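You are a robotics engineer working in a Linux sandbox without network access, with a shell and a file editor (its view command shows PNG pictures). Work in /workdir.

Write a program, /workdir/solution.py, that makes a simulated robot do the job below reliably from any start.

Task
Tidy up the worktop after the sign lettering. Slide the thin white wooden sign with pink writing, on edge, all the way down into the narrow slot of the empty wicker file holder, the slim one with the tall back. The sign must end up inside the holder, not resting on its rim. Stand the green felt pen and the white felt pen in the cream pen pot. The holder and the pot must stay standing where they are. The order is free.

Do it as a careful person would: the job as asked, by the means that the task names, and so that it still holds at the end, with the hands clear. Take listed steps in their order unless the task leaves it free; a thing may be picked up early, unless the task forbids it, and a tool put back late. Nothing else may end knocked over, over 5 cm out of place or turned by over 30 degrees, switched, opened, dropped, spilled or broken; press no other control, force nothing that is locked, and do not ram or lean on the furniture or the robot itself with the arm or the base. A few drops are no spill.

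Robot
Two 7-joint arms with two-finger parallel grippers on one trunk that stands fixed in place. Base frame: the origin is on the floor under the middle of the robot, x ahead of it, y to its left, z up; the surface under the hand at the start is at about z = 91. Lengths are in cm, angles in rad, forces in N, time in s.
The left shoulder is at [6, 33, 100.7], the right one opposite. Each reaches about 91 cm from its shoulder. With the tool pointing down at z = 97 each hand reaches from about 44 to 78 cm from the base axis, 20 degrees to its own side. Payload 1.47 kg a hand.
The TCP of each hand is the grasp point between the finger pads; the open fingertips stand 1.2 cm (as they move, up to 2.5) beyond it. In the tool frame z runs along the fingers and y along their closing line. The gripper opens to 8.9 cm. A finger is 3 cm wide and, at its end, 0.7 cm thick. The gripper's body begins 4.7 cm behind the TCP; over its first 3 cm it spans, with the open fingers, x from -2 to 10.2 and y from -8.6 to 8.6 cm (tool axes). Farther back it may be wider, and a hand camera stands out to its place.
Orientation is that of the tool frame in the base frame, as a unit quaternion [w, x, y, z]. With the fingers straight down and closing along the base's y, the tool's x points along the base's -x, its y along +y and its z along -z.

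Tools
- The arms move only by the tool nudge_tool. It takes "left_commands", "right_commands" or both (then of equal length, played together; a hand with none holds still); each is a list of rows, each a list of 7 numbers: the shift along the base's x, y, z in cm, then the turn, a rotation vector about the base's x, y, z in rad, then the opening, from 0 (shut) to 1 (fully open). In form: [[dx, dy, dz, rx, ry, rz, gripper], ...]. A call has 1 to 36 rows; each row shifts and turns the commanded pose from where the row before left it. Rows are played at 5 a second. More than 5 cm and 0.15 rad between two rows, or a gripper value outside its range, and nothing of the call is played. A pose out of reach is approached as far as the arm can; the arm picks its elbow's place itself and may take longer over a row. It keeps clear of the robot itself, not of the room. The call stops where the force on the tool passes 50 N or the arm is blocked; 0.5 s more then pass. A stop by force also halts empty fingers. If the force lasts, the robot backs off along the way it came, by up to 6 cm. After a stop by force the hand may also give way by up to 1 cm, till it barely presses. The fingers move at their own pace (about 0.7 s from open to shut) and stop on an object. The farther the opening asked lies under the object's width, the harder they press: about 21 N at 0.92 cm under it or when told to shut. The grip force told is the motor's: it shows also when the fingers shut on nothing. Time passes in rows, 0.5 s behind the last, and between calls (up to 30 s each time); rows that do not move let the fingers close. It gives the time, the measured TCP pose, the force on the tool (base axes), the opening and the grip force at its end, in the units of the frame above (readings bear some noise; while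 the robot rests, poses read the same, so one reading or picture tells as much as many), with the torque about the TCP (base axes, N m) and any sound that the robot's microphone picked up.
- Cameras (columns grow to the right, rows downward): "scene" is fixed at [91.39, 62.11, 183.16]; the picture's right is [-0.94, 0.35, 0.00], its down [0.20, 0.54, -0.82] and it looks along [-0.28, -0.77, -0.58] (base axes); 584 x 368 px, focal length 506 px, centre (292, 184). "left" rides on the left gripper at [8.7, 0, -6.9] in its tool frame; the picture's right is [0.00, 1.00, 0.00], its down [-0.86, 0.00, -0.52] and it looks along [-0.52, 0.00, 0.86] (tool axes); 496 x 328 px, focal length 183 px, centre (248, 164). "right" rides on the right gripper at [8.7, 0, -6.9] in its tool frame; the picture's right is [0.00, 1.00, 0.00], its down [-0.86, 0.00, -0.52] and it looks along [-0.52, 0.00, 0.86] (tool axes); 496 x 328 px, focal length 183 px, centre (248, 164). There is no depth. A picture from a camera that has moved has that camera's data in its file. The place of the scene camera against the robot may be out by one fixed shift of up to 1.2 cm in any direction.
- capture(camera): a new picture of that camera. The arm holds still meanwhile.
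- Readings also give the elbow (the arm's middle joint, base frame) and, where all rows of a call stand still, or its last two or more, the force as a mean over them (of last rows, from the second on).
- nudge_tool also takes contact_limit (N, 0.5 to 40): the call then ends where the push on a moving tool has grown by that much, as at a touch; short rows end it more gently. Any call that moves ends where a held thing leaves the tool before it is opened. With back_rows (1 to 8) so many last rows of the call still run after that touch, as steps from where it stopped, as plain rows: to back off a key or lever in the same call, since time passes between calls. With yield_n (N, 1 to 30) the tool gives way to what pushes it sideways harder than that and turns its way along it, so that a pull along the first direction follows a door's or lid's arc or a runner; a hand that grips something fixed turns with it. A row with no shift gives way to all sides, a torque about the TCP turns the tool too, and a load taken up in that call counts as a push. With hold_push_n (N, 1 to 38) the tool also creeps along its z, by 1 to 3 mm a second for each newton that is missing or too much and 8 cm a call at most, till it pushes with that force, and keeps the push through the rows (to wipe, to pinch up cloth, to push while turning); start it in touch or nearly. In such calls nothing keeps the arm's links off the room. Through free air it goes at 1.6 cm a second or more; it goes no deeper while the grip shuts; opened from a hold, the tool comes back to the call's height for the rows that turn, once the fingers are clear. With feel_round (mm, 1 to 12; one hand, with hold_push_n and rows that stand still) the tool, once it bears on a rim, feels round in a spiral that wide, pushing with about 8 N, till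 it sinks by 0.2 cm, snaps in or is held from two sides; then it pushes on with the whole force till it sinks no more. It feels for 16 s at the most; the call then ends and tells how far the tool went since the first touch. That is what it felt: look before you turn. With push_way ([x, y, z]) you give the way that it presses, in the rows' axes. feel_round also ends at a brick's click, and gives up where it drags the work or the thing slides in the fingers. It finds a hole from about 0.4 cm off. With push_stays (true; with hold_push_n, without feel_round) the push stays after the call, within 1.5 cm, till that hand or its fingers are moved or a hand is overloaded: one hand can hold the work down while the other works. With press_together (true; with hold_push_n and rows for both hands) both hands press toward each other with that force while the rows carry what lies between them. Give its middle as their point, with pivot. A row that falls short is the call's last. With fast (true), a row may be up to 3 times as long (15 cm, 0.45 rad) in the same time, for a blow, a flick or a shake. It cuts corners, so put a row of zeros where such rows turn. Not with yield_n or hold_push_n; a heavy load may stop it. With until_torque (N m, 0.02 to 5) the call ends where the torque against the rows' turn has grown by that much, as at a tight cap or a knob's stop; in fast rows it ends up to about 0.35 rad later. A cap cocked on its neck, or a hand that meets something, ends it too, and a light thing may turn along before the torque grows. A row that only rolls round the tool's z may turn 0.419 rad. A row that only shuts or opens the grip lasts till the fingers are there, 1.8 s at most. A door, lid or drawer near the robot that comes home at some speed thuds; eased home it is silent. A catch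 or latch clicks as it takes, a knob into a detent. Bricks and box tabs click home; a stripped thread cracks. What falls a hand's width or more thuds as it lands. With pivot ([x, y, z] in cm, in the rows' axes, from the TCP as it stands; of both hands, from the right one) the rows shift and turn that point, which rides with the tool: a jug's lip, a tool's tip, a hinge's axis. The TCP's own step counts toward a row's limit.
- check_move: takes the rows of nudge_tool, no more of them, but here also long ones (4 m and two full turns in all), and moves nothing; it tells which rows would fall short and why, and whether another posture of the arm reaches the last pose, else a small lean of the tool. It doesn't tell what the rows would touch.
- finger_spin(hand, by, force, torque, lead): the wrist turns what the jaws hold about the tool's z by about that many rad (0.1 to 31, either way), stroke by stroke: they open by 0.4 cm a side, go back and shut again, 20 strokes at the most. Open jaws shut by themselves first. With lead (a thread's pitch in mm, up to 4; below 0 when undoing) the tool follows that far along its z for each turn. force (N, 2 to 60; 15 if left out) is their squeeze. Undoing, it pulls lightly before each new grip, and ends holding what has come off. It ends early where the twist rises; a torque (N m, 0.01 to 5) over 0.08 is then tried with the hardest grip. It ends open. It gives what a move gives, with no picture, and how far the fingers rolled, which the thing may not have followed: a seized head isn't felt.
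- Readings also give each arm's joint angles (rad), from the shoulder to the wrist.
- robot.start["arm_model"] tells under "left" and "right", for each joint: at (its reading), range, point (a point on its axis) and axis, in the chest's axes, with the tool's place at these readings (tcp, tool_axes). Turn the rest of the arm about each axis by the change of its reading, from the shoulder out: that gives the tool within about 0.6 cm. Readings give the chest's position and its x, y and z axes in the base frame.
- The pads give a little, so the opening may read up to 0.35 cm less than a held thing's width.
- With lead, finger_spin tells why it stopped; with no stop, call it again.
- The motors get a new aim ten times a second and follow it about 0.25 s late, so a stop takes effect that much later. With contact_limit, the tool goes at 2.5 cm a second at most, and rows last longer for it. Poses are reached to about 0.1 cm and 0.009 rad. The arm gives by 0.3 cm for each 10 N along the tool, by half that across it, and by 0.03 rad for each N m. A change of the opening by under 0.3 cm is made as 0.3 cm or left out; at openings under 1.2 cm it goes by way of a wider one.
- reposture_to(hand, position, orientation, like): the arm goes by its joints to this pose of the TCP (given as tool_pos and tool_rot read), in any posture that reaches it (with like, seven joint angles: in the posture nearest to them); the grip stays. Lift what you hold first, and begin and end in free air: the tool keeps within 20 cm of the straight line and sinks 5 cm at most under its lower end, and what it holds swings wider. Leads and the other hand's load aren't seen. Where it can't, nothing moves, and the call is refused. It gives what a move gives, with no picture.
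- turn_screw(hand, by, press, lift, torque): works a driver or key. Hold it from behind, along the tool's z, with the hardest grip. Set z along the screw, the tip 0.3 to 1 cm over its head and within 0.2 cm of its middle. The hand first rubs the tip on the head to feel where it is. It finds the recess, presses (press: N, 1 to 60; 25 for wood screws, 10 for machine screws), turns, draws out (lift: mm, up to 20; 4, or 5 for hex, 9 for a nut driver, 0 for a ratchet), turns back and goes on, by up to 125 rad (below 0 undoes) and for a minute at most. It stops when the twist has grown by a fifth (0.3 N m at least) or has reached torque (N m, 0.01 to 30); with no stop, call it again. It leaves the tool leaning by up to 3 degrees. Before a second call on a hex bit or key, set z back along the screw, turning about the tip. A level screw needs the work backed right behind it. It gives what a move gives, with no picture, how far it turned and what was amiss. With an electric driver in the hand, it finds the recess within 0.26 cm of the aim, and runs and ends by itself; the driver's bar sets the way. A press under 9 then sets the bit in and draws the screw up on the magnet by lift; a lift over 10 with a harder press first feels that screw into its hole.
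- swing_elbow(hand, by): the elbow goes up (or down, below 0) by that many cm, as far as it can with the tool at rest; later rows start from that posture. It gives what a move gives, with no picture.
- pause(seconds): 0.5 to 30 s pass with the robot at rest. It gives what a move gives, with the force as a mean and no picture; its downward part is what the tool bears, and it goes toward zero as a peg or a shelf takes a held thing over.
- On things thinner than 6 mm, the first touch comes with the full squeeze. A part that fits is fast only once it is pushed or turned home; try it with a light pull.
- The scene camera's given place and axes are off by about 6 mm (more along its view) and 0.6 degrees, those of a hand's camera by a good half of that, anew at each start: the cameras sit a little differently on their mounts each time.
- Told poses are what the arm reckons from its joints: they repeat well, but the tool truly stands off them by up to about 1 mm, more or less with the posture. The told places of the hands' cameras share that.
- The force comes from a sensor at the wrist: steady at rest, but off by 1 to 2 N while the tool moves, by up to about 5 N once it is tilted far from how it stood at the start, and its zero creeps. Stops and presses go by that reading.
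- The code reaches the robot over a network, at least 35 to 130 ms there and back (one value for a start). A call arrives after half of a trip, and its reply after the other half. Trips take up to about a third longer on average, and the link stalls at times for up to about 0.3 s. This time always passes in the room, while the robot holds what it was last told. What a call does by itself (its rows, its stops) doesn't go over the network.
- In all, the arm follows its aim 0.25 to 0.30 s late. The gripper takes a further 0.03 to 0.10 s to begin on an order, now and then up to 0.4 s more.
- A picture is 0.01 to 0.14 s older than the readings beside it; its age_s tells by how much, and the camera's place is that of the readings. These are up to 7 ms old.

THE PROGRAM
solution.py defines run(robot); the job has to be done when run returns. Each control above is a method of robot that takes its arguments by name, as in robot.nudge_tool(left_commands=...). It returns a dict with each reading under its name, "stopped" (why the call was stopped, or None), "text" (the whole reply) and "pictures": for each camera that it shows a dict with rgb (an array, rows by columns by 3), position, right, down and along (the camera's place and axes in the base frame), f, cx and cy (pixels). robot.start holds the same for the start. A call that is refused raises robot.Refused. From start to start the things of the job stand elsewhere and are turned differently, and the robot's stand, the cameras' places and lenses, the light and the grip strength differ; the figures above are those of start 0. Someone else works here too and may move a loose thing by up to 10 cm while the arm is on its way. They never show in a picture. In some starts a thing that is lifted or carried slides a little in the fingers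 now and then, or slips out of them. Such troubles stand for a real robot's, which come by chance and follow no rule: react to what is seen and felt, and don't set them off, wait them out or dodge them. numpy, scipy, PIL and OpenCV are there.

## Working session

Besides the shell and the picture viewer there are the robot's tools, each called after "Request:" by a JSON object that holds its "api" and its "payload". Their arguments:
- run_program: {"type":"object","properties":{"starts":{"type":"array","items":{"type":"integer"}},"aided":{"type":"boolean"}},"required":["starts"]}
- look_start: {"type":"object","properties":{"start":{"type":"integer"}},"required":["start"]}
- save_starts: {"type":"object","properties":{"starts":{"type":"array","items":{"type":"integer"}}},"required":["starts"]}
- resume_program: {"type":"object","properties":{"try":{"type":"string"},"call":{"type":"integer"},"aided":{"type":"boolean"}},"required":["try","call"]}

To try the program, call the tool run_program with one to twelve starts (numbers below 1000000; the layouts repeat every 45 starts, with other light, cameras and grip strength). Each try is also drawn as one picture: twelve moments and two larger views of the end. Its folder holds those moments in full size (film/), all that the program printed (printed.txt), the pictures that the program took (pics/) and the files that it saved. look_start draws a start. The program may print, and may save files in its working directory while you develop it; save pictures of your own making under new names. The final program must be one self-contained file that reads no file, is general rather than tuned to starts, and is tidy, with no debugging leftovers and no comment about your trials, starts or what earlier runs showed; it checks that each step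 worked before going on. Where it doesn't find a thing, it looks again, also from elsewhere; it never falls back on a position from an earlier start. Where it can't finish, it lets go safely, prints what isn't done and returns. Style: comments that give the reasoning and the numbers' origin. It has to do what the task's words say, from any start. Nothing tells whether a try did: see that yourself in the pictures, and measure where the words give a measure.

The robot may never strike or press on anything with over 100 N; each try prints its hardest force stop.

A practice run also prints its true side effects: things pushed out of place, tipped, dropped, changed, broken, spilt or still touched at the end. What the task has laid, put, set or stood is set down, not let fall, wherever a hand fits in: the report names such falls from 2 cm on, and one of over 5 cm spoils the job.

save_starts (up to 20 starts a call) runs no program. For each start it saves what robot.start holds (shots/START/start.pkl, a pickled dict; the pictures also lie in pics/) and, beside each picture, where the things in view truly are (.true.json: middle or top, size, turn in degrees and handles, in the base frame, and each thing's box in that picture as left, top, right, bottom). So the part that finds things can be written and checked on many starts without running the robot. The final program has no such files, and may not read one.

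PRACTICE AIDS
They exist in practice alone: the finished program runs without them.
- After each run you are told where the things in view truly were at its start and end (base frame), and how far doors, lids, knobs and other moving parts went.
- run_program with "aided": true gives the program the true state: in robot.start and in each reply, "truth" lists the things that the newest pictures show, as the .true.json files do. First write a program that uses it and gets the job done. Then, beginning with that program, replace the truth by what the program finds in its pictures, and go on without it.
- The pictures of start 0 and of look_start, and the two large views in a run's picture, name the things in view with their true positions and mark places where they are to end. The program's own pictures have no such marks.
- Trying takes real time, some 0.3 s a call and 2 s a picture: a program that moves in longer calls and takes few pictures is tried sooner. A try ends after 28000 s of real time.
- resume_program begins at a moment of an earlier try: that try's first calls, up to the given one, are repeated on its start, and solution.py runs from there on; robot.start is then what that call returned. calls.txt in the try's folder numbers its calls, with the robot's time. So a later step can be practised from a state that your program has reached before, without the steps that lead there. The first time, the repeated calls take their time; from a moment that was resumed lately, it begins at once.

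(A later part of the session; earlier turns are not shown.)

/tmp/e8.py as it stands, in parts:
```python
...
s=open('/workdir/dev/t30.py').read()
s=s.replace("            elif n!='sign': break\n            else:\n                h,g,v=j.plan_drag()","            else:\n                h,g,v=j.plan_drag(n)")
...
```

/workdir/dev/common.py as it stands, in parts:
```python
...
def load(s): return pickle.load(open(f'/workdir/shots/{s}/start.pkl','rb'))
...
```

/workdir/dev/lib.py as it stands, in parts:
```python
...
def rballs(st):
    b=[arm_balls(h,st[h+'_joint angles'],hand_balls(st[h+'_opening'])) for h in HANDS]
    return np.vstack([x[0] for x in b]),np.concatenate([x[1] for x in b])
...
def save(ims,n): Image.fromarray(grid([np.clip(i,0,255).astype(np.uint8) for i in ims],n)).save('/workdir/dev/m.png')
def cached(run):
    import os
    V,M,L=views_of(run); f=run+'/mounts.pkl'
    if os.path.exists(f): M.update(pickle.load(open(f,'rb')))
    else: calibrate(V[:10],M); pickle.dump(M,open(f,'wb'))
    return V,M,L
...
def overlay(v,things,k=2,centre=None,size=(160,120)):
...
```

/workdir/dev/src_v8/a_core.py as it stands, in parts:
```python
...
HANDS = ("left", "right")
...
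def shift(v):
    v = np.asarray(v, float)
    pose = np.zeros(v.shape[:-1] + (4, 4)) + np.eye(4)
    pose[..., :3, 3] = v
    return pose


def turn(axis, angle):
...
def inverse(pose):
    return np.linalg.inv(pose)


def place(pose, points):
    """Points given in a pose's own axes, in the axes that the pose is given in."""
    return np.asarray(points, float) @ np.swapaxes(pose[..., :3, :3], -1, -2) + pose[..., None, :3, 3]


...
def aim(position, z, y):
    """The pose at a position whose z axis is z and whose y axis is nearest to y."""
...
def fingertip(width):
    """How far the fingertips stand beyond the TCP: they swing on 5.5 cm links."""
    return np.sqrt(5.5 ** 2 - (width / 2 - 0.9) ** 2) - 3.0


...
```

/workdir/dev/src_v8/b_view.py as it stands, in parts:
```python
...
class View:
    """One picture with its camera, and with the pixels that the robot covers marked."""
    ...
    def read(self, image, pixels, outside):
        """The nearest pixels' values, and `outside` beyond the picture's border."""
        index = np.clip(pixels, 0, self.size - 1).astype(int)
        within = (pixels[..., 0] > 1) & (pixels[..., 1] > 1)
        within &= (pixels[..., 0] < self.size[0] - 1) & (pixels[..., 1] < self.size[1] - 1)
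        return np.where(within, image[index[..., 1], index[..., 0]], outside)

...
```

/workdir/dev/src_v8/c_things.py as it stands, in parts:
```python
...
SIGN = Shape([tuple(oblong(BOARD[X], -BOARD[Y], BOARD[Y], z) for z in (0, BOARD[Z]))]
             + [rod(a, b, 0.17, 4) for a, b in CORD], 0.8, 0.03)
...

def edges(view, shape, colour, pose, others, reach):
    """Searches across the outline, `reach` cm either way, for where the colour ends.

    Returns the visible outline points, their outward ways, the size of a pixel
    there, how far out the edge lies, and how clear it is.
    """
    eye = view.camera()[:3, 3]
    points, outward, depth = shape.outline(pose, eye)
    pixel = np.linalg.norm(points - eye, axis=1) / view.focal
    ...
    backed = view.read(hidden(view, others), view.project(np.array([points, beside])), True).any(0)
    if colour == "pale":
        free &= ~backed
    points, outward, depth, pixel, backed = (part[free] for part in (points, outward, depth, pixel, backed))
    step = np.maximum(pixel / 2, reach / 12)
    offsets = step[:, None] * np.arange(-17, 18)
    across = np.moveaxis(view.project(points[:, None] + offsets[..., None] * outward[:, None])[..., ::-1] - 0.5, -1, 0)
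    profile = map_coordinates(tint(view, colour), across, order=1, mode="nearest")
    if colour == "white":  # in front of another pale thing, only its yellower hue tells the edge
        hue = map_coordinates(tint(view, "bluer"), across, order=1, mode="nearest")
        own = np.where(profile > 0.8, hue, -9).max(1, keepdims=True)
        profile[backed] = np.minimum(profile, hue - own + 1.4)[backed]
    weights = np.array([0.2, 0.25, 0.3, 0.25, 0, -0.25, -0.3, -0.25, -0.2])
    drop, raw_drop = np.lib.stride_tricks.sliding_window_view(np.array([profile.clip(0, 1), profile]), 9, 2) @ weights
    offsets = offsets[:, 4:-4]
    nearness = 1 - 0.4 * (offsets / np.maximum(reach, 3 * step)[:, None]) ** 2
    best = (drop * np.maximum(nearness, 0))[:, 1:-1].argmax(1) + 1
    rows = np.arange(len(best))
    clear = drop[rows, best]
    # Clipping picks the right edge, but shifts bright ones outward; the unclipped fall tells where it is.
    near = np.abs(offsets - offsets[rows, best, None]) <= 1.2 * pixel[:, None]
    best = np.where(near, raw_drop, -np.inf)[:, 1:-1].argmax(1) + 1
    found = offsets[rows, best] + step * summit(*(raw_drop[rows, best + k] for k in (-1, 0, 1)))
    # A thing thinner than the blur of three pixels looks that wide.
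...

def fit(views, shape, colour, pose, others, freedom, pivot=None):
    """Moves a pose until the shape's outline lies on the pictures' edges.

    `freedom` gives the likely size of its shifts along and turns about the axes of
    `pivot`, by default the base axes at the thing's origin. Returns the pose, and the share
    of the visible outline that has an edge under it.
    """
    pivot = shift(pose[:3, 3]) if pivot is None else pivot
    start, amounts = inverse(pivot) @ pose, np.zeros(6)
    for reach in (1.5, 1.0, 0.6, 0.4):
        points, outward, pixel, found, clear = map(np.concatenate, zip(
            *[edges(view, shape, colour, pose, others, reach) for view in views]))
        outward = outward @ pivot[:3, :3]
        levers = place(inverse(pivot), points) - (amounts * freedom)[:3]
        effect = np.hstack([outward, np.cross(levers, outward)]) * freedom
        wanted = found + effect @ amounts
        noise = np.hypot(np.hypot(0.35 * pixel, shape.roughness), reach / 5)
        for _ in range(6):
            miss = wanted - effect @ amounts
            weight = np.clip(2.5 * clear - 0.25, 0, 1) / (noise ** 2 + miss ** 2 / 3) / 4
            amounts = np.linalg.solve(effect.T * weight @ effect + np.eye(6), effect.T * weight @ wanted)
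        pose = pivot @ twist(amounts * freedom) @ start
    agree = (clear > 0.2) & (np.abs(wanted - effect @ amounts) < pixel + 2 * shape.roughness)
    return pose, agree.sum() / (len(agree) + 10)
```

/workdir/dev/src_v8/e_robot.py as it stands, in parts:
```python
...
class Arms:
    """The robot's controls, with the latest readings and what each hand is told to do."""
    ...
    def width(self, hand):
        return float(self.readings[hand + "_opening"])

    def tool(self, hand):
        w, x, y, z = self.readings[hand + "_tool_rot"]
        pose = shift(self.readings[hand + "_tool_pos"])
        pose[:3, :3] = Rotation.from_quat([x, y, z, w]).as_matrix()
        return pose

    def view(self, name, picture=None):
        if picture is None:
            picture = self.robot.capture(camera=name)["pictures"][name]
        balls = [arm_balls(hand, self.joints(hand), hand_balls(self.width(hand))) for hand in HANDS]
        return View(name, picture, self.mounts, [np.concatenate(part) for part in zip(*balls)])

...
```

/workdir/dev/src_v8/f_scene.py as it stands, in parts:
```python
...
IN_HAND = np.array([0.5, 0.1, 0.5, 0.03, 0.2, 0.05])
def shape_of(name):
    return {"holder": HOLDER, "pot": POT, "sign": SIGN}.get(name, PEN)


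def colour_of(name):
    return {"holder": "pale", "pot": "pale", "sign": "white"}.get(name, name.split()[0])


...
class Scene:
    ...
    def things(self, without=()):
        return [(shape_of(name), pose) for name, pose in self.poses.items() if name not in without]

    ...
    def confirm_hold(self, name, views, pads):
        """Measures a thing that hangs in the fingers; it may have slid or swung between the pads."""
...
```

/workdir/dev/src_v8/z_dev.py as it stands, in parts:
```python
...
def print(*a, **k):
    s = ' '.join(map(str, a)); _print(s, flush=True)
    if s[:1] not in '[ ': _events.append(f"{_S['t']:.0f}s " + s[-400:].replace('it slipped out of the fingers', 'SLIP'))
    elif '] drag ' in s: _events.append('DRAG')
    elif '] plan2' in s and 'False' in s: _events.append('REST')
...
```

View /workdir/dev/m.png

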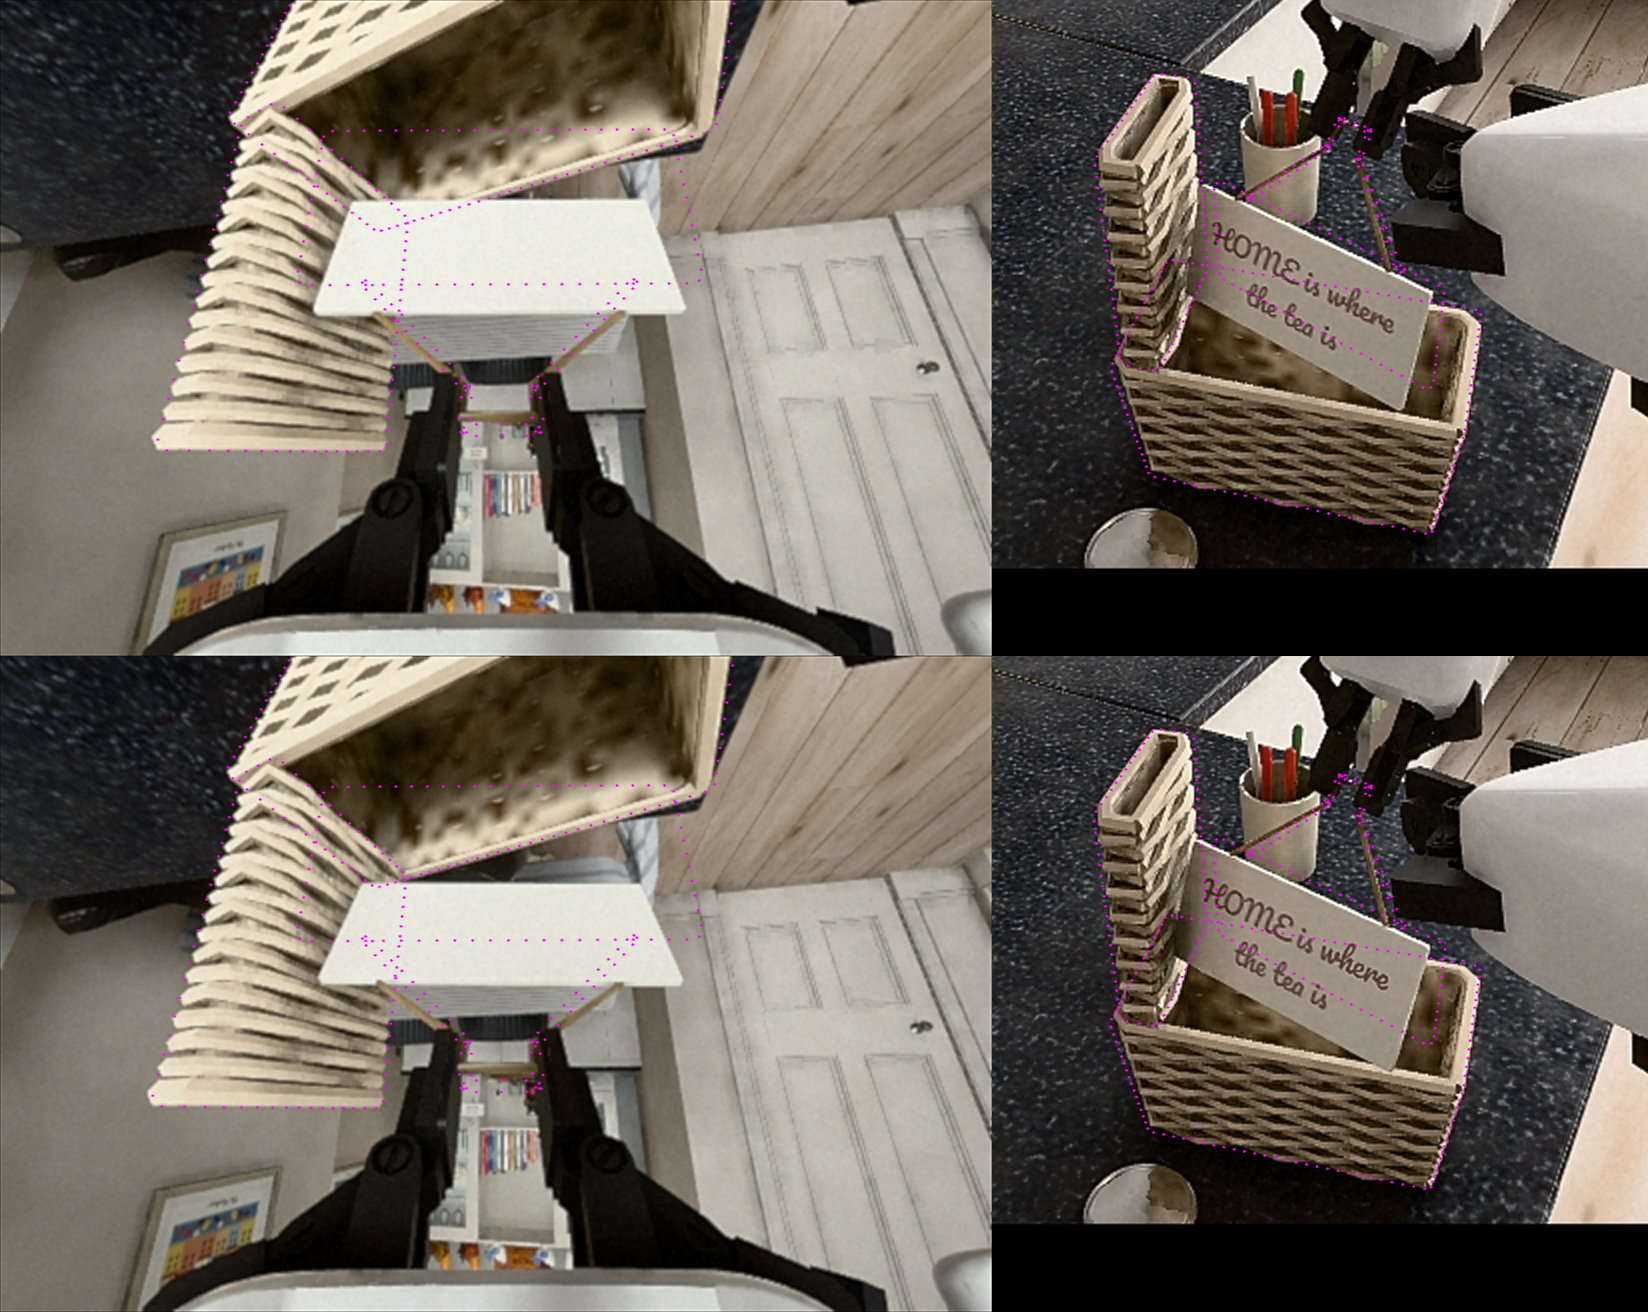

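```bash
cd /workdir; grep -l "confirm_hold" dev/t*.py | tr '\n' ' '; echo; ls -d runs/*/log.pkl | wc -l; grep -l "ERR" runs/*/printed.txt | sed 's/runs.//;s/_start.*//' | sort | uniq -c | tr '\n' ' '; echo; grep -h "hold sign" runs/0{3,4}*/printed.txt | wc -l; grep -h "hold sign" runs/036*/printed.txt | head -4; nproc; f=$(grep -l confirm_hold dev/t*.py | grep -v t64 | tail -1); cat $f
```

```text
dev/t43.py dev/t64.py 
81
      1 018       1 019       3 020       6 022       1 023       8 025       1 026       1 027       2 028       8 029      12 030       8 031       6 032       1 033       1 034       1 035       1 039       1 040       1 042       1 043       1 044 
100
2
exec(open('/workdir/dev/lib.py').read())
import re
def events(run):
    V,M,L=cached(run); out=[]
    txt=open(run+'/printed.txt').read()
    calls=[(int(c),n) for c,n in re.findall(r'\[(\d+)\|\d+\] hold (\w+ pen)',txt)]
    if not calls: return
    S=Scene(); S.survey(V[:10])
    for c,n in calls:
        idx=[i for i,e in enumerate(L) if c-2<=e['call']<=c]
        if len(idx)!=3: continue
        st=L[idx[-1]]['st']; hand=min(HANDS,key=lambda h:abs(st[h+'_opening']-1.08))
        A=Arms.__new__(Arms); A.readings=st; tool=A.tool(hand); pads=tool@shift((0,0,fingertip(1.08)-1))
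        T=[t for i in idx for t in L[i]['truth'] if t['name']=='felt pen' and 'centre' in t]
        if not T: continue
        t=min(T,key=lambda t:abs(np.linalg.norm(t['centre']-pads[:3,3])-6)+3*abs((t['centre']-pads[:3,3])@pads[:3,1])); cen=np.array(t['centre'])
        # axis: in the plane of the pads, with the true tilt, passing near the pads
        an=np.linspace(0,2*np.pi,720); D=np.cos(an)[:,None]*pads[:3,0]+np.sin(an)[:,None]*pads[:3,2]
        tl=min(t['tilt'],180-t['tilt']); tip=(tool@shift((0,0,fingertip(1.08)-.5)))[:3,3]
        cost=np.abs(np.degrees(np.arccos(np.abs(D[:,2])))-tl)/3+np.linalg.norm(cen+5.8*D-tip,axis=1)
        if cost.min()>2.2: continue
        yield c,n,[V[i] for i in idx],pads,aim(cen,D[cost.argmin()],pads[:3,1]),S
if __name__=='__main__':
  E=[]
  for run in sys.argv[1:]:
    for c,n,vs,pads,true,S in events(run) or ():
        if n!='white pen': continue
        row=[]
        for sw in(0,.2,-.5):
            S.poses[n]=pads@turn(Y,sw)@inverse(pads)@true
            got=[]
            def note(*a): got.append(a)
            S.confirm_hold(n,vs,pads)
            e=place(S.poses[n],[(0,0,-7.1)])[0]-place(true,[(0,0,-7.1)])[0]; al=e@true[:3,2]
            row.append(f"{got[-1][2]:.2f} {got[-1][-1] if len(got[-1])>6 else 0:.2f} e{np.linalg.norm(e-al*true[:3,2]):4.1f}/{al:4.1f}")
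        print(run[5:],c,'up' if abs(true[2,2])>.7 else 'fl',' | '.join(row),flush=True)
```

```bash
cd /workdir; cat > dev/t65.py <<'E'
# gathers the pictures of held signs
exec(open('/workdir/dev/lib.py').read())
import re
def arr(s): return np.array(s.split(),float)
def pose_of(m): 
    x,z=arr(m[1]),arr(m[2]); return aim(arr(m[0]),z,np.cross(z,x))
P=r'<\[([^\]]*)\] x\[([^\]]*)\] z\[([^\]]*)\]>'
for run in sys.argv[1:]:
    txt=open(run+'/printed.txt').read()
    if 'hold sign' not in txt: continue
    V,M,L=cached(run); out=[]; known={}
    for line in txt.splitlines():
        if m:=re.match(r'\[(\d+)\|\d+\] find (holder|pot) \S+ '+P,line): known[m[2]]=pose_of(m.groups()[2:])
        if m:=re.match(r'\[(\d+)\|\d+\] hold sign (\S+) '+P+r' (\d+) (\S+)',line):
            c=int(m[1]); idx=[i for i,e in enumerate(L) if c-2<=e['call']<=c]
            if len(idx)!=3: continue
            st=L[idx[-1]]['st']; A=Arms.__new__(Arms); A.readings=st; pose=pose_of(m.groups()[2:5])
            hand=min(HANDS,key=lambda h:np.linalg.norm(A.tool(h)[:3,3]-place(pose,[(0,2,13)])[0]))
            T=[t for i in idx for t in L[i]['truth'] if t['name']=='wooden plaque' and 'centre' in t]
            out.append(dict(run=run,call=c,share=float(m[2]),pose=pose,slid=float(m[7]),tool=A.tool(hand),width=A.width(hand),hand=hand,known=dict(known),truth=T[-1:] ,
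                 views=[(L[i]['name'],L[i]['pic'],rballs(L[i]['st'])) for i in idx],M=M))
    pickle.dump(out,open('dev/holds/'+run[5:]+'.pkl','wb'))
    for o in out: print(run[5:],o['call'],o['share'],o['slid'],round(o['width'],1),o['pose'][2,3].round(1),'T' if o['truth'] else '',end=' | ')
    print(flush=True)
E
mkdir -p dev/holds; R=$(for r in runs/0{29,30,31,32,36,41}_*; do [ -f $r/log.pkl ] && echo $r; done); echo $R | wc -w
time (echo $R | tr ' ' '\n' | OMP_NUM_THREADS=1 xargs -P2 -n4 python dev/t65.py 2>&1 | cut -c1-260)
```

```text
34
029_start22 222 0.59 0.29 2.7 95.9 T | 029_start22 275 0.86 0.14 2.8 96.2 T | 029_start22 288 0.75 0.41 2.8 105.4 T | 
029_start11 356 0.98 0.07 2.7 95.9 T | 029_start11 362 0.9 0.19 2.7 96.0 T | 029_start11 572 0.66 0.43 2.7 96.0 T | 029_start11 588 0.7 0.22 2.7 105.3 T | 
029_start28 175 0.6 0.15 2.7 95.9 T | 029_start28 194 0.75 0.58 2.7 104.8 T | 
029_start13 258 0.79 0.23 2.7 96.2 T | 029_start13 283 0.39 1.18 2.7 105.2 T | 
029_start18 216 0.64 0.3 2.8 95.7 T | 029_start18 227 0.75 0.39 2.8 104.8 T | 
029_start38 224 0.81 0.07 2.8 96.0 T | 029_start38 237 0.87 0.23 2.8 105.1 T | 
029_start20 200 0.63 0.21 2.7 95.9 T | 029_start20 211 0.52 0.38 2.7 104.9 T | 
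029_start42 182 0.93 0.4 2.7 96.0 T | 029_start42 196 0.7 0.26 2.7 105.1 T | 
030_start24 195 0.74 0.19 2.7 95.9 T | 030_start24 208 0.42 0.56 2.7 105.0 T | 
030_start35 202 0.92 0.24 2.8 96.0 T | 030_start35 213 0.54 0.34 2.8 105.2 T | 
030_start36 174 0.95 0.22 2.8 95.8 T | 030_start36 186 0.76 0.39 2.8 105.3 T | 
030_start29 326 0.75 0.25 2.7 95.9 T | 030_start29 341 0.75 0.41 2.7 105.0 T | 
030_start38 285 0.79 0.18 2.8 95.9 T | 030_start38 297 0.88 0.19 2.8 105.0 T | 
030_start31 202 0.73 0.35 2.8 96.3 T | 030_start31 218 0.77 0.35 2.8 105.4 T | 
030_start39 203 0.77 0.27 2.8 95.9 T | 030_start39 220 0.85 0.86 2.7 104.9 T | 
030_start33 210 0.78 0.09 2.7 96.0 T | 030_start33 229 0.6 0.37 2.7 105.0 T | 
030_start41 196 0.98 0.45 2.7 95.9 T | 030_start41 248 0.89 0.22 2.7 96.3 T | 030_start41 263 0.88 0.14 2.7 105.2 T | 
031_start45 254 0.74 0.11 2.7 96.0 T | 031_start45 315 0.77 0.31 2.8 96.0 T | 031_start45 330 0.78 0.36 2.8 96.3 T | 031_start45 377 0.82 0.32 2.7 96.2 T | 031_start45 394 0.57 0.26 2.7 105.4 T | 
030_start43 286 0.86 3.36 2.7 93.1 T | 030_start43 305 0.75 0.56 2.6 105.0 T | 
030_start44 204 0.87 0.11 2.7 96.1 T | 030_start44 217 0.76 0.18 2.7 105.4 T | 
031_start46 197 0.62 0.15 2.7 96.0 T | 031_start46 297 0.9 0.22 2.7 96.4 T | 031_start46 313 0.82 0.36 2.7 105.0 T | 
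031_start47 329 0.83 0.2 0.6 96.0 T | 031_start47 391 0.86 0.29 2.7 96.0 T | 031_start47 402 0.7 0.32 2.7 105.2 T | 
030_start57 249 0.74 5.53 2.7 91.2 T | 030_start57 310 0.69 5.06 2.7 91.7 T | 030_start57 326 0.79 5.45 2.6 106.1 T | 030_start57 338 0.87 0.1 2.6 96.0 T | 030_start57 476 0.94 3.85 2.7 92.8 T | 030_start57 529 0.8 5.26 2.7 91.4 T | 030_start57 545 0.66 3.05 2
031_start49 286 0.69 0.58 2.7 96.3 T | 031_start49 429 0.93 0.11 2.8 96.2 T | 031_start49 445 0.81 0.27 2.8 96.1 T | 031_start49 525 0.84 0.43 2.8 96.0 T | 031_start49 552 0.79 0.52 2.8 105.6 T | 
031_start50 191 0.83 0.35 2.7 95.7 T | 031_start50 251 0.8 4.94 2.7 91.8 T | 031_start50 277 0.68 1.46 2.6 104.6 T | 
032_start48 208 0.89 0.26 2.7 95.8 T | 
031_start52 492 0.85 0.19 2.7 96.0 T | 031_start52 555 0.91 0.3 2.8 96.1 T | 031_start52 577 0.78 2.05 2.7 104.9 T | 
031_start54 332 0.96 0.3 2.7 95.9 T | 
032_start51 168 0.94 0.28 0.4 96.0 T | 032_start51 193 0.36 15.36 0.4 110.3 T | 032_start51 214 0.33 15.08 0.4 110.2 T | 032_start51 218 0.33 15.24 0.4 110.2 T | 032_start51 241 0.34 15.45 0.4 110.0 T | 032_start51 245 0.35 15.47 0.4 110.0 T | 032_start51 281 
031_start55 326 0.8 0.27 2.7 95.7 T | 031_start55 388 0.72 4.84 2.7 91.6 T | 031_start55 407 0.69 2.0 2.7 104.9 T | 
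032_start56 402 0.93 0.23 2.7 96.1 T | 032_start56 458 0.83 5.45 2.7 91.2 T | 032_start56 517 0.84 0.73 0.4 95.8 T | 032_start56 566 0.7 0.31 2.7 96.0 T | 032_start56 618 0.91 0.31 2.8 96.3 T | 032_start56 632 0.85 0.34 2.8 96.0 T | 032_start56 911 0.71 0.22 2
032_start60 150 0.73 0.1 2.8 96.0 T | 
032_start59 173 0.83 0.24 2.7 95.9 T | 
032_start61 152 0.86 0.21 2.7 95.9 T | 
real	1m3.101s
user	1m42.197s
sys	0m10.202s
```

```bash
cd /workdir; cat > dev/t66.py <<'E'
# old and new measuring of a held sign, from swung priors
exec(open('/workdir/dev/lib.py').read())
import json
src=open('/workdir/dev/src/c_things.py').read()
a=src.index('def edges('); b=src.index('def fit(')
old_edges=edges
SC=float(sys.argv[2]) if len(sys.argv)>2 else 0.4
new=src[a:b].replace("""    if colour == "white":  # in front""","""    pale=np.lib.stride_tricks.sliding_window_view(profile>0.8,9,1)
    pale=pale[...,:3].all(-1)&pale[...,-3:].all(-1)
    if colour == "white":  # in front""").replace("""    offsets = offsets[:, 4:-4]
""","""    logs=np.log(np.array([map_coordinates(view.rgb[...,c],across,order=1,mode="nearest") for c in range(3)])+10)
    change=np.linalg.norm(np.lib.stride_tricks.sliding_window_view(logs,9,2)@weights,axis=0)/SC
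    drop,raw_drop=np.where(pale,np.maximum(drop,change.clip(max=1)),drop),np.where(pale,change,raw_drop)
    offsets = offsets[:, 4:-4]
""")
exec(new); new_edges=edges
def events():
    for f in sorted(glob.glob('dev/holds/*.pkl')):
        for o in pickle.load(open(f,'rb')):
            if o['pose'][2,3]>100 and o['truth']: yield o
if __name__=='__main__':
  for k,o in enumerate(events()):
    if k%2!=int(sys.argv[1]): continue
    vs=[View(n,p,o['M'],b) for n,p,b in o['views']]; pads=o['tool']@shift((0,0,fingertip(o['width'])-1))
    err=np.linalg.norm(place(o['pose'],[(0,1.675,7.66)])[0]-o['truth'][0]['centre'])
    row=[]
    for edges in (old_edges,new_edges):
        for sw in (0,.28,-.28):
            S=Scene(); S.poses=dict(o['known']); S.poses['sign']=pads@turn(Y,sw)@inverse(pads)@o['pose']; got=[]
            def note(*a): got.append(a)
            S.confirm_hold('sign',vs,pads)
            c=SIGN.corners[0]; e=np.linalg.norm(place(S.poses['sign'],c)-place(o['pose'],c),axis=1).max()
            row.append(f"{got[-1][2]:.2f}/{e:4.1f}")
        row.append('|')
    print(o['run'][5:],o['call'],f"{o['width']:.1f} {err:.1f} |",' '.join(row),flush=True)
E
time (for k in 0 1; do OMP_NUM_THREADS=1 python dev/t66.py $k > dev/o$k.txt 2>&1 & done; wait); sort dev/o0.txt dev/o1.txt
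```

```text
029_start11 588 2.7 0.0 | 0.71/ 0.0 0.72/ 0.0 0.70/ 0.0 | 0.72/ 0.0 0.68/ 0.9 0.74/ 0.1 |
029_start13 283 2.7 0.2 | 0.40/ 0.0 0.40/ 4.5 0.41/ 4.5 | 0.74/ 0.0 0.67/ 0.1 0.72/ 0.1 |
029_start18 227 2.8 0.4 | 0.75/ 0.0 0.70/ 0.0 0.68/ 0.0 | 0.82/ 0.0 0.75/ 0.1 0.76/ 0.1 |
029_start20 211 2.7 0.4 | 0.52/ 0.0 0.51/ 4.3 0.52/ 4.3 | 0.60/ 0.0 0.58/ 4.3 0.63/ 0.1 |
029_start22 288 2.8 0.1 | 0.76/ 0.0 0.71/ 0.1 0.77/ 0.1 | 0.83/ 0.0 0.78/ 0.1 0.83/ 0.1 |
029_start28 194 2.7 0.2 | 0.75/ 0.0 0.69/ 0.1 0.68/ 0.1 | 0.92/ 0.0 0.84/ 0.1 0.85/ 0.2 |
029_start38 237 2.8 0.1 | 0.86/ 0.0 0.81/ 0.0 0.87/ 0.1 | 0.93/ 0.0 0.87/ 0.1 0.86/ 0.1 |
029_start42 196 2.7 0.2 | 0.71/ 0.0 0.70/ 0.1 0.62/ 0.2 | 0.86/ 0.0 0.81/ 0.1 0.68/ 2.8 |
030_start24 208 2.7 0.2 | 0.44/ 0.0 0.38/ 4.5 0.36/ 4.5 | 0.71/ 0.0 0.66/ 0.2 0.64/ 0.2 |
030_start29 341 2.7 0.2 | 0.75/ 0.0 0.69/ 0.1 0.69/ 0.0 | 0.86/ 0.0 0.64/ 4.5 0.63/ 3.8 |
030_start31 218 2.8 0.3 | 0.77/ 0.0 0.70/ 0.0 0.70/ 0.0 | 0.89/ 0.0 0.81/ 0.1 0.83/ 0.3 |
030_start33 229 2.7 0.2 | 0.60/ 0.0 0.53/ 4.3 0.53/ 4.3 | 0.90/ 0.0 0.84/ 0.1 0.84/ 0.1 |
030_start35 213 2.8 0.1 | 0.54/ 0.0 0.46/ 4.3 0.46/ 4.3 | 0.68/ 0.0 0.63/ 0.2 0.65/ 0.1 |
030_start36 186 2.8 0.2 | 0.76/ 0.0 0.71/ 0.1 0.70/ 0.1 | 0.78/ 0.0 0.73/ 0.1 0.75/ 0.1 |
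030_start38 297 2.8 0.2 | 0.88/ 0.0 0.82/ 0.0 0.86/ 0.0 | 0.87/ 0.0 0.82/ 0.1 0.84/ 0.1 |
030_start39 220 2.7 0.3 | 0.85/ 0.0 0.78/ 0.1 0.85/ 0.1 | 0.94/ 0.0 0.86/ 0.1 0.86/ 0.0 |
030_start41 263 2.7 0.2 | 0.87/ 0.0 0.79/ 1.0 0.88/ 0.1 | 0.93/ 0.0 0.87/ 0.1 0.87/ 0.1 |
030_start43 305 2.6 0.2 | 0.75/ 0.0 0.68/ 0.0 0.68/ 0.0 | 0.79/ 0.0 0.66/ 0.5 0.70/ 0.2 |
030_start44 217 2.7 0.2 | 0.76/ 0.0 0.70/ 0.0 0.69/ 0.0 | 0.82/ 0.0 0.76/ 0.1 0.76/ 0.1 |
030_start57 326 2.6 0.2 | 0.87/ 0.0 0.86/ 0.0 0.86/ 0.0 | 0.92/ 0.0 0.64/ 3.5 0.67/ 2.2 |
030_start57 545 2.7 0.2 | 0.73/ 0.0 0.68/ 0.1 0.66/ 0.1 | 0.79/ 0.0 0.72/ 0.2 0.71/ 0.2 |
030_start57 565 2.7 0.2 | 0.70/ 0.0 0.66/ 0.1 0.63/ 0.1 | 0.77/ 0.0 0.72/ 0.3 0.72/ 0.3 |
030_start57 569 2.7 0.2 | 0.73/ 0.0 0.66/ 0.0 0.66/ 0.0 | 0.82/ 0.0 0.76/ 0.2 0.76/ 0.2 |
031_start45 394 2.7 0.2 | 0.56/ 0.0 0.62/ 0.2 0.52/ 4.4 | 0.66/ 0.0 0.59/ 4.4 0.57/ 4.4 |
031_start46 313 2.7 0.3 | 0.82/ 0.0 0.75/ 0.2 0.76/ 0.0 | 0.88/ 0.0 0.85/ 0.1 0.84/ 0.1 |
031_start47 402 2.7 0.1 | 0.71/ 0.0 0.64/ 0.1 0.64/ 0.0 | 0.86/ 0.0 0.80/ 0.2 0.79/ 0.3 |
031_start49 552 2.8 0.3 | 0.80/ 0.0 0.72/ 0.1 0.79/ 0.0 | 0.78/ 0.0 0.71/ 0.2 0.83/ 0.2 |
031_start50 277 2.6 0.3 | 0.69/ 0.6 0.61/ 4.5 0.63/ 0.6 | 0.81/ 0.0 0.75/ 0.4 0.75/ 0.2 |
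031_start52 577 2.7 0.2 | 0.77/ 0.0 0.73/ 0.1 0.68/ 0.2 | 0.80/ 0.0 0.73/ 0.2 0.73/ 0.4 |
031_start55 407 2.7 0.2 | 0.69/ 0.0 0.72/ 0.2 0.63/ 0.1 | 0.79/ 0.0 0.70/ 0.1 0.69/ 0.1 |
032_start51 193 0.4 5.9 | 0.41/ 0.0 0.34/ 4.7 0.32/ 4.7 | 0.52/ 0.0 0.48/ 4.7 0.55/ 4.7 |
032_start51 214 0.4 5.8 | 0.40/ 0.0 0.33/ 4.6 0.34/ 4.6 | 0.58/ 0.0 0.51/ 4.6 0.59/ 4.6 |
032_start51 218 0.4 5.8 | 0.43/ 0.0 0.33/ 4.6 0.33/ 4.6 | 0.55/ 0.0 0.54/ 4.6 0.52/ 4.6 |
032_start51 241 0.4 5.8 | 0.40/ 0.0 0.33/ 4.6 0.33/ 4.6 | 0.58/ 0.0 0.51/ 4.6 0.54/ 4.6 |
032_start51 245 0.4 5.8 | 0.41/ 0.0 0.35/ 4.6 0.33/ 4.6 | 0.52/ 0.0 0.48/ 4.6 0.48/ 4.6 |
032_start51 775 2.7 0.2 | 0.63/ 0.0 0.58/ 4.3 0.56/ 4.3 | 0.82/ 0.0 0.75/ 0.1 0.78/ 0.1 |
032_start56 924 2.7 0.0 | 0.67/ 0.0 0.65/ 0.1 0.66/ 0.1 | 0.78/ 0.0 0.73/ 0.1 0.76/ 0.1 |
real	0m25.249s
user	0m46.247s
sys	0m0.678s
```

```bash
cd /workdir; cat > dev/t67.py <<'E'
import sys
part=sys.argv[1]
exec(open('/workdir/dev/t66.py').read().split("if __name__")[0])
edges=new_edges
def all_fits(S,name,views,pads):
    old,others=S.poses[name],S.things([name]); found=[]
    for slide,swing in [(0,0),(1.5,0),(-1.5,0)]+[(0,w*.2*k) for k in range(1,8) for w in (1,-1)]:
        g=pads@shift((slide,0,0))@turn(Y,swing)@inverse(pads)@old
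        p,s=fit(views,shape_of(name),colour_of(name),g,others,IN_HAND,pads); found.append((s,p))
    return found
for k,o in enumerate(events()):
    if k%2!=int(part): continue
    vs=[View(n,p,o['M'],b) for n,p,b in o['views']]; pads=o['tool']@shift((0,0,fingertip(o['width'])-1))
    err=np.linalg.norm(place(o['pose'],[(0,1.675,7.66)])[0]-o['truth'][0]['centre']); row=[]
    for sw in (0,.28,-.28):
        S=Scene(); S.poses=dict(o['known']); S.poses['sign']=pads@turn(Y,sw)@inverse(pads)@o['pose']
        F=all_fits(S,'sign',vs,pads); c=SIGN.corners[0]
        E=[np.linalg.norm(place(p,c)-place(o['pose'],c),axis=1).max() if err<1 else np.linalg.norm(place(p,[(0,1.675,7.66)])[0]-o['truth'][0]['centre']) for s,p in F]
        good=max([s for (s,p),e in zip(F,E) if e<0.7],default=0); bad=max([s for (s,p),e in zip(F,E) if e>1.5],default=0)
        row.append(f"{F[0][0]:.2f} g{good:.2f} b{bad:.2f}{'!' if good<bad+0.07 else ' '}")
    print(o['run'][5:],o['call'],f"{o['width']:.1f} {err:.1f} |",' | '.join(row),flush=True)
E
time (for k in 0 1; do OMP_NUM_THREADS=1 python dev/t67.py $k 0.4 > dev/o$k.txt 2>&1 & done; wait); sort dev/o0.txt dev/o1.txt
```

```text
029_start11 588 2.7 0.0 | 0.65 g0.67 b0.33  | 0.47 g0.65 b0.47  | 0.67 g0.67 b0.41 
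029_start13 283 2.7 0.2 | 0.67 g0.67 b0.47  | 0.45 g0.67 b0.45  | 0.65 g0.66 b0.49 
029_start18 227 2.8 0.4 | 0.75 g0.75 b0.42  | 0.35 g0.75 b0.49  | 0.28 g0.76 b0.39 
029_start20 211 2.7 0.4 | 0.53 g0.55 b0.35  | 0.51 g0.54 b0.38  | 0.56 g0.56 b0.39 
029_start22 288 2.8 0.1 | 0.76 g0.76 b0.47  | 0.46 g0.78 b0.47  | 0.76 g0.76 b0.56 
029_start28 194 2.7 0.2 | 0.85 g0.85 b0.57  | 0.41 g0.84 b0.55  | 0.49 g0.85 b0.59 
029_start38 237 2.8 0.1 | 0.86 g0.87 b0.50  | 0.46 g0.87 b0.55  | 0.47 g0.86 b0.49 
029_start42 196 2.7 0.2 | 0.79 g0.80 b0.59  | 0.49 g0.81 b0.49  | 0.61 g0.81 b0.61 
030_start24 208 2.7 0.2 | 0.64 g0.68 b0.47  | 0.39 g0.66 b0.46  | 0.36 g0.64 b0.49 
030_start29 341 2.7 0.2 | 0.79 g0.79 b0.58  | 0.57 g0.81 b0.58  | 0.56 g0.80 b0.56 
030_start31 218 2.8 0.3 | 0.82 g0.84 b0.52  | 0.44 g0.81 b0.64  | 0.44 g0.83 b0.50 
030_start33 229 2.7 0.2 | 0.83 g0.84 b0.47  | 0.40 g0.84 b0.57  | 0.41 g0.84 b0.50 
030_start35 213 2.8 0.1 | 0.61 g0.64 b0.42  | 0.40 g0.63 b0.41  | 0.41 g0.65 b0.41 
030_start36 186 2.8 0.2 | 0.71 g0.74 b0.33  | 0.26 g0.73 b0.32  | 0.26 g0.75 b0.31 
030_start38 297 2.8 0.2 | 0.80 g0.83 b0.45  | 0.42 g0.82 b0.45  | 0.50 g0.84 b0.50 
030_start39 220 2.7 0.3 | 0.87 g0.87 b0.55  | 0.26 g0.86 b0.48  | 0.35 g0.86 b0.57 
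030_start41 263 2.7 0.2 | 0.86 g0.89 b0.50  | 0.52 g0.87 b0.64  | 0.49 g0.87 b0.77 
030_start43 305 2.6 0.2 | 0.72 g0.72 b0.48  | 0.32 g0.66 b0.34  | 0.40 g0.70 b0.45 
030_start44 217 2.7 0.2 | 0.75 g0.76 b0.39  | 0.31 g0.76 b0.50  | 0.31 g0.76 b0.43 
030_start57 326 2.6 0.2 | 0.85 g0.85 b0.59  | 0.57 g0.83 b0.57  | 0.60 g0.83 b0.60 
030_start57 545 2.7 0.2 | 0.72 g0.72 b0.44  | 0.38 g0.72 b0.40  | 0.36 g0.71 b0.43 
030_start57 565 2.7 0.2 | 0.70 g0.70 b0.45  | 0.37 g0.72 b0.44  | 0.34 g0.72 b0.49 
030_start57 569 2.7 0.2 | 0.75 g0.75 b0.43  | 0.37 g0.76 b0.41  | 0.50 g0.76 b0.50 
031_start45 394 2.7 0.2 | 0.59 g0.59 b0.42  | 0.39 g0.59 b0.47  | 0.31 g0.57 b0.46 
031_start46 313 2.7 0.3 | 0.81 g0.85 b0.42  | 0.35 g0.85 b0.50  | 0.54 g0.84 b0.68 
031_start47 402 2.7 0.1 | 0.79 g0.79 b0.59  | 0.46 g0.80 b0.47  | 0.47 g0.79 b0.51 
031_start49 552 2.8 0.3 | 0.71 g0.76 b0.39  | 0.36 g0.71 b0.43  | 0.76 g0.76 b0.56 
031_start50 277 2.6 0.3 | 0.74 g0.75 b0.45  | 0.35 g0.75 b0.43  | 0.39 g0.75 b0.44 
031_start52 577 2.7 0.2 | 0.73 g0.73 b0.44  | 0.38 g0.73 b0.41  | 0.66 g0.73 b0.43 
031_start55 407 2.7 0.2 | 0.72 g0.72 b0.49  | 0.30 g0.70 b0.45  | 0.32 g0.69 b0.45 
032_start51 193 0.4 5.9 | 0.45 g0.00 b0.51! | 0.23 g0.00 b0.48! | 0.48 g0.00 b0.50!
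032_start51 214 0.4 5.8 | 0.51 g0.00 b0.53! | 0.28 g0.00 b0.51! | 0.42 g0.00 b0.59!
032_start51 218 0.4 5.8 | 0.48 g0.00 b0.50! | 0.44 g0.00 b0.54! | 0.35 g0.00 b0.52!
032_start51 241 0.4 5.8 | 0.51 g0.00 b0.52! | 0.22 g0.00 b0.51! | 0.47 g0.00 b0.47!
032_start51 245 0.4 5.8 | 0.45 g0.00 b0.48! | 0.16 g0.00 b0.48! | 0.41 g0.00 b0.48!
032_start51 775 2.7 0.2 | 0.75 g0.78 b0.52  | 0.43 g0.75 b0.48  | 0.48 g0.78 b0.53 
032_start56 924 2.7 0.0 | 0.71 g0.72 b0.52  | 0.46 g0.73 b0.46  | 0.69 g0.70 b0.39 
real	0m23.279s
user	0m42.914s
sys	0m0.457s
```

```bash
cd /workdir; python - <<'E'
exec(open('/workdir/dev/lib.py').read())
O=pickle.load(open('dev/holds/032_start51.pkl','rb'))
for o in O: print(o['call'],o['share'],o['width'],o['truth'][0] if o['truth'] else '')
ims=[]
for o in O[:2]:
    vs=[View(n,p,o['M'],b) for n,p,b in o['views']]
    for v in vs:
        if v.name in('scene',o['hand']): ims.append(overlay(v,[(SIGN,o['pose'])],1.5,None if v.name!='scene' else tuple(o['pose'][:3,3]),(328,328)))
save(ims,2)
E
```

```text
168 0.94 0.4 {'name': 'wooden plaque', 'centre': [77.6, 24.0, 103.8], 'size': [18.0, 4.0, 15.3], 'yaw': 125.0, 'tilt': 0, 'foot_top_z': [96.0, 111.5]}
193 0.36 0.43 {'name': 'wooden plaque', 'centre': [53.1, 9.4, 111.7], 'size': [18.0, 4.0, 15.3], 'yaw': -144.0, 'tilt': 19, 'foot_top_z': [103.8, 119.6]}
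214 0.33 0.43 {'name': 'wooden plaque', 'centre': [53.1, 9.6, 111.6], 'size': [18.0, 4.0, 15.3], 'yaw': -141.0, 'tilt': 18, 'foot_top_z': [103.7, 119.6]}
218 0.33 0.43 {'name': 'wooden plaque', 'centre': [53.1, 9.5, 111.6], 'size': [18.0, 4.0, 15.3], 'yaw': -141.0, 'tilt': 18, 'foot_top_z': [103.7, 119.6]}
241 0.34 0.4 {'name': 'wooden plaque', 'centre': [52.5, 9.5, 111.2], 'size': [18.0, 4.0, 15.3], 'yaw': -142.0, 'tilt': 15, 'foot_top_z': [102.8, 119.7]}
245 0.35 0.4 {'name': 'wooden plaque', 'centre': [52.5, 9.5, 111.2], 'size': [18.0, 4.0, 15.3], 'yaw': -142.0, 'tilt': 15, 'foot_top_z': [102.8, 119.7]}
281 0.69 0.4 {'name': 'wooden plaque', 'centre': [49.1, 29.3, 102.1], 'size': [18.0, 4.0, 15.3], 'yaw': -177.0, 'tilt': 13, 'foot_top_z': [93.0, 111.2]}
302 0.72 0.4 {'name': 'wooden plaque', 'centre': [51.0, 29.2, 103.5], 'size': [18.0, 4.0, 15.3], 'yaw': 176.0, 'tilt': 3, 'foot_top_z': [95.6, 111.3]}
356 0.85 0.59 {'name': 'wooden plaque', 'centre': [49.6, 24.5, 98.7], 'size': [18.0, 4.0, 15.3], 'yaw': 177.0, 'tilt': 58, 'foot_top_z': [93.0, 104.5]}
370 0.63 0.59 {'name': 'wooden plaque', 'centre': [45.4, 36.4, 102.9], 'size': [18.0, 4.0, 15.3], 'yaw': 72.0, 'tilt': 4, 'foot_top_z': [94.7, 111.2]}
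749 0.64 2.75 {'name': 'wooden plaque', 'centre': [53.0, 34.1, 95.7], 'size': [18.0, 4.0, 15.3], 'yaw': 73.0, 'tilt': 68, 'foot_top_z': [91.0, 100.4]}
775 0.62 2.72 {'name': 'wooden plaque', 'centre': [51.3, 12.1, 113.0], 'size': [18.0, 4.0, 15.3], 'yaw': 67.0, 'tilt': 2, 'foot_top_z': [105.2, 120.8]}
```

View /workdir/dev/m.png

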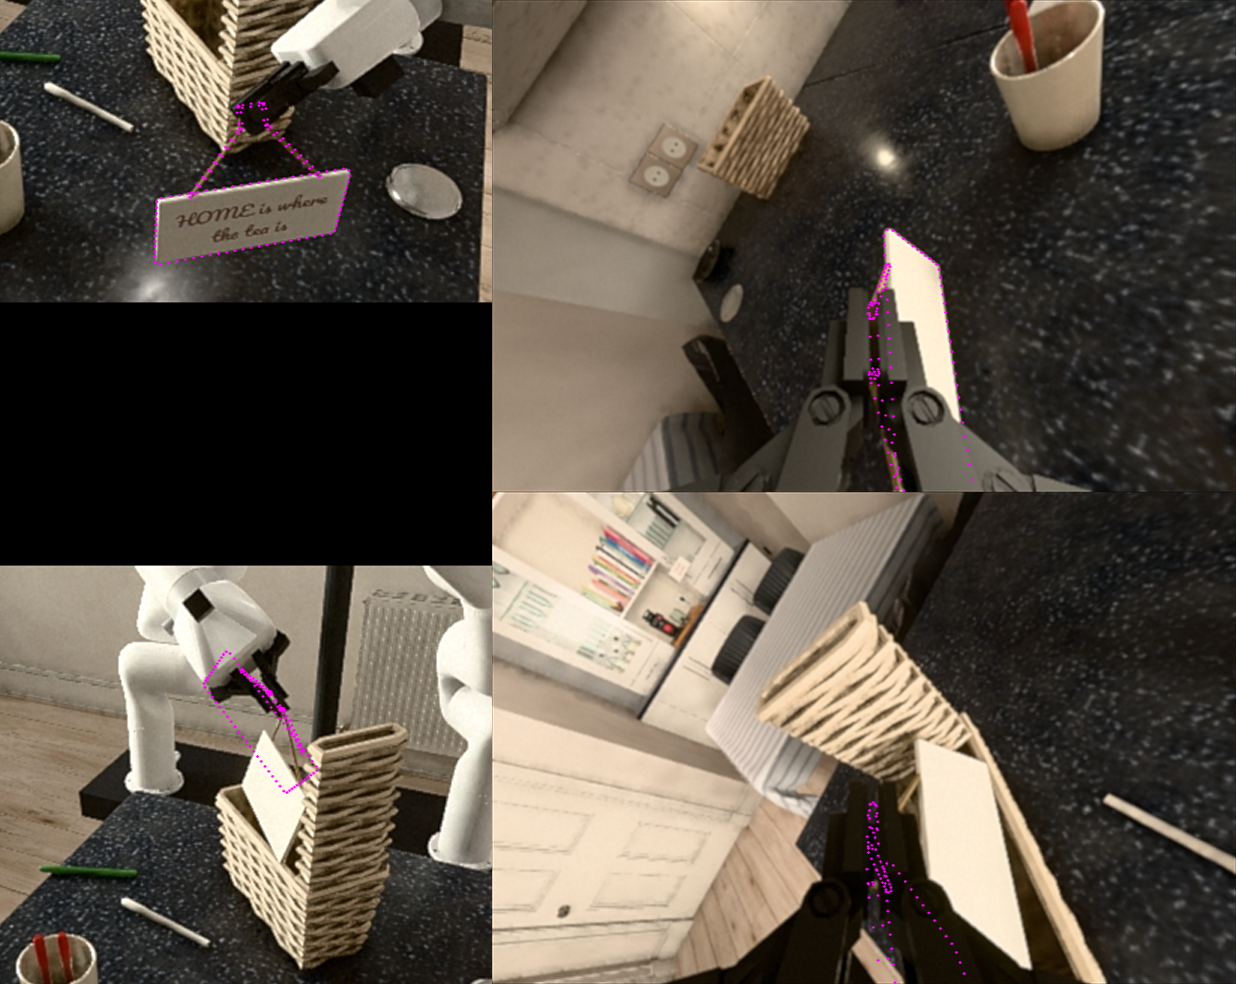

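```bash
cd /workdir; diff -r dev/src dev/src_v8 && echo same; python - <<'E'
exec(open('/workdir/dev/ed.py').read())
f='c_things'
import os
print(open('/workdir/dev/ed.py').read())
E
```

```text
same
def sub(f,a,b,n=1):
    s=open('/workdir/dev/src/'+f).read(); assert s.count(a)>=1,(f,a); open('/workdir/dev/src/'+f,'w').write(s.replace(a,b,n))
def between(f,a,b,new):
    s=open('/workdir/dev/src/'+f).read(); i=s.index(a); j=s.index(b,i) if b else len(s); open('/workdir/dev/src/'+f,'w').write(s[:i]+new+s[j:])
```

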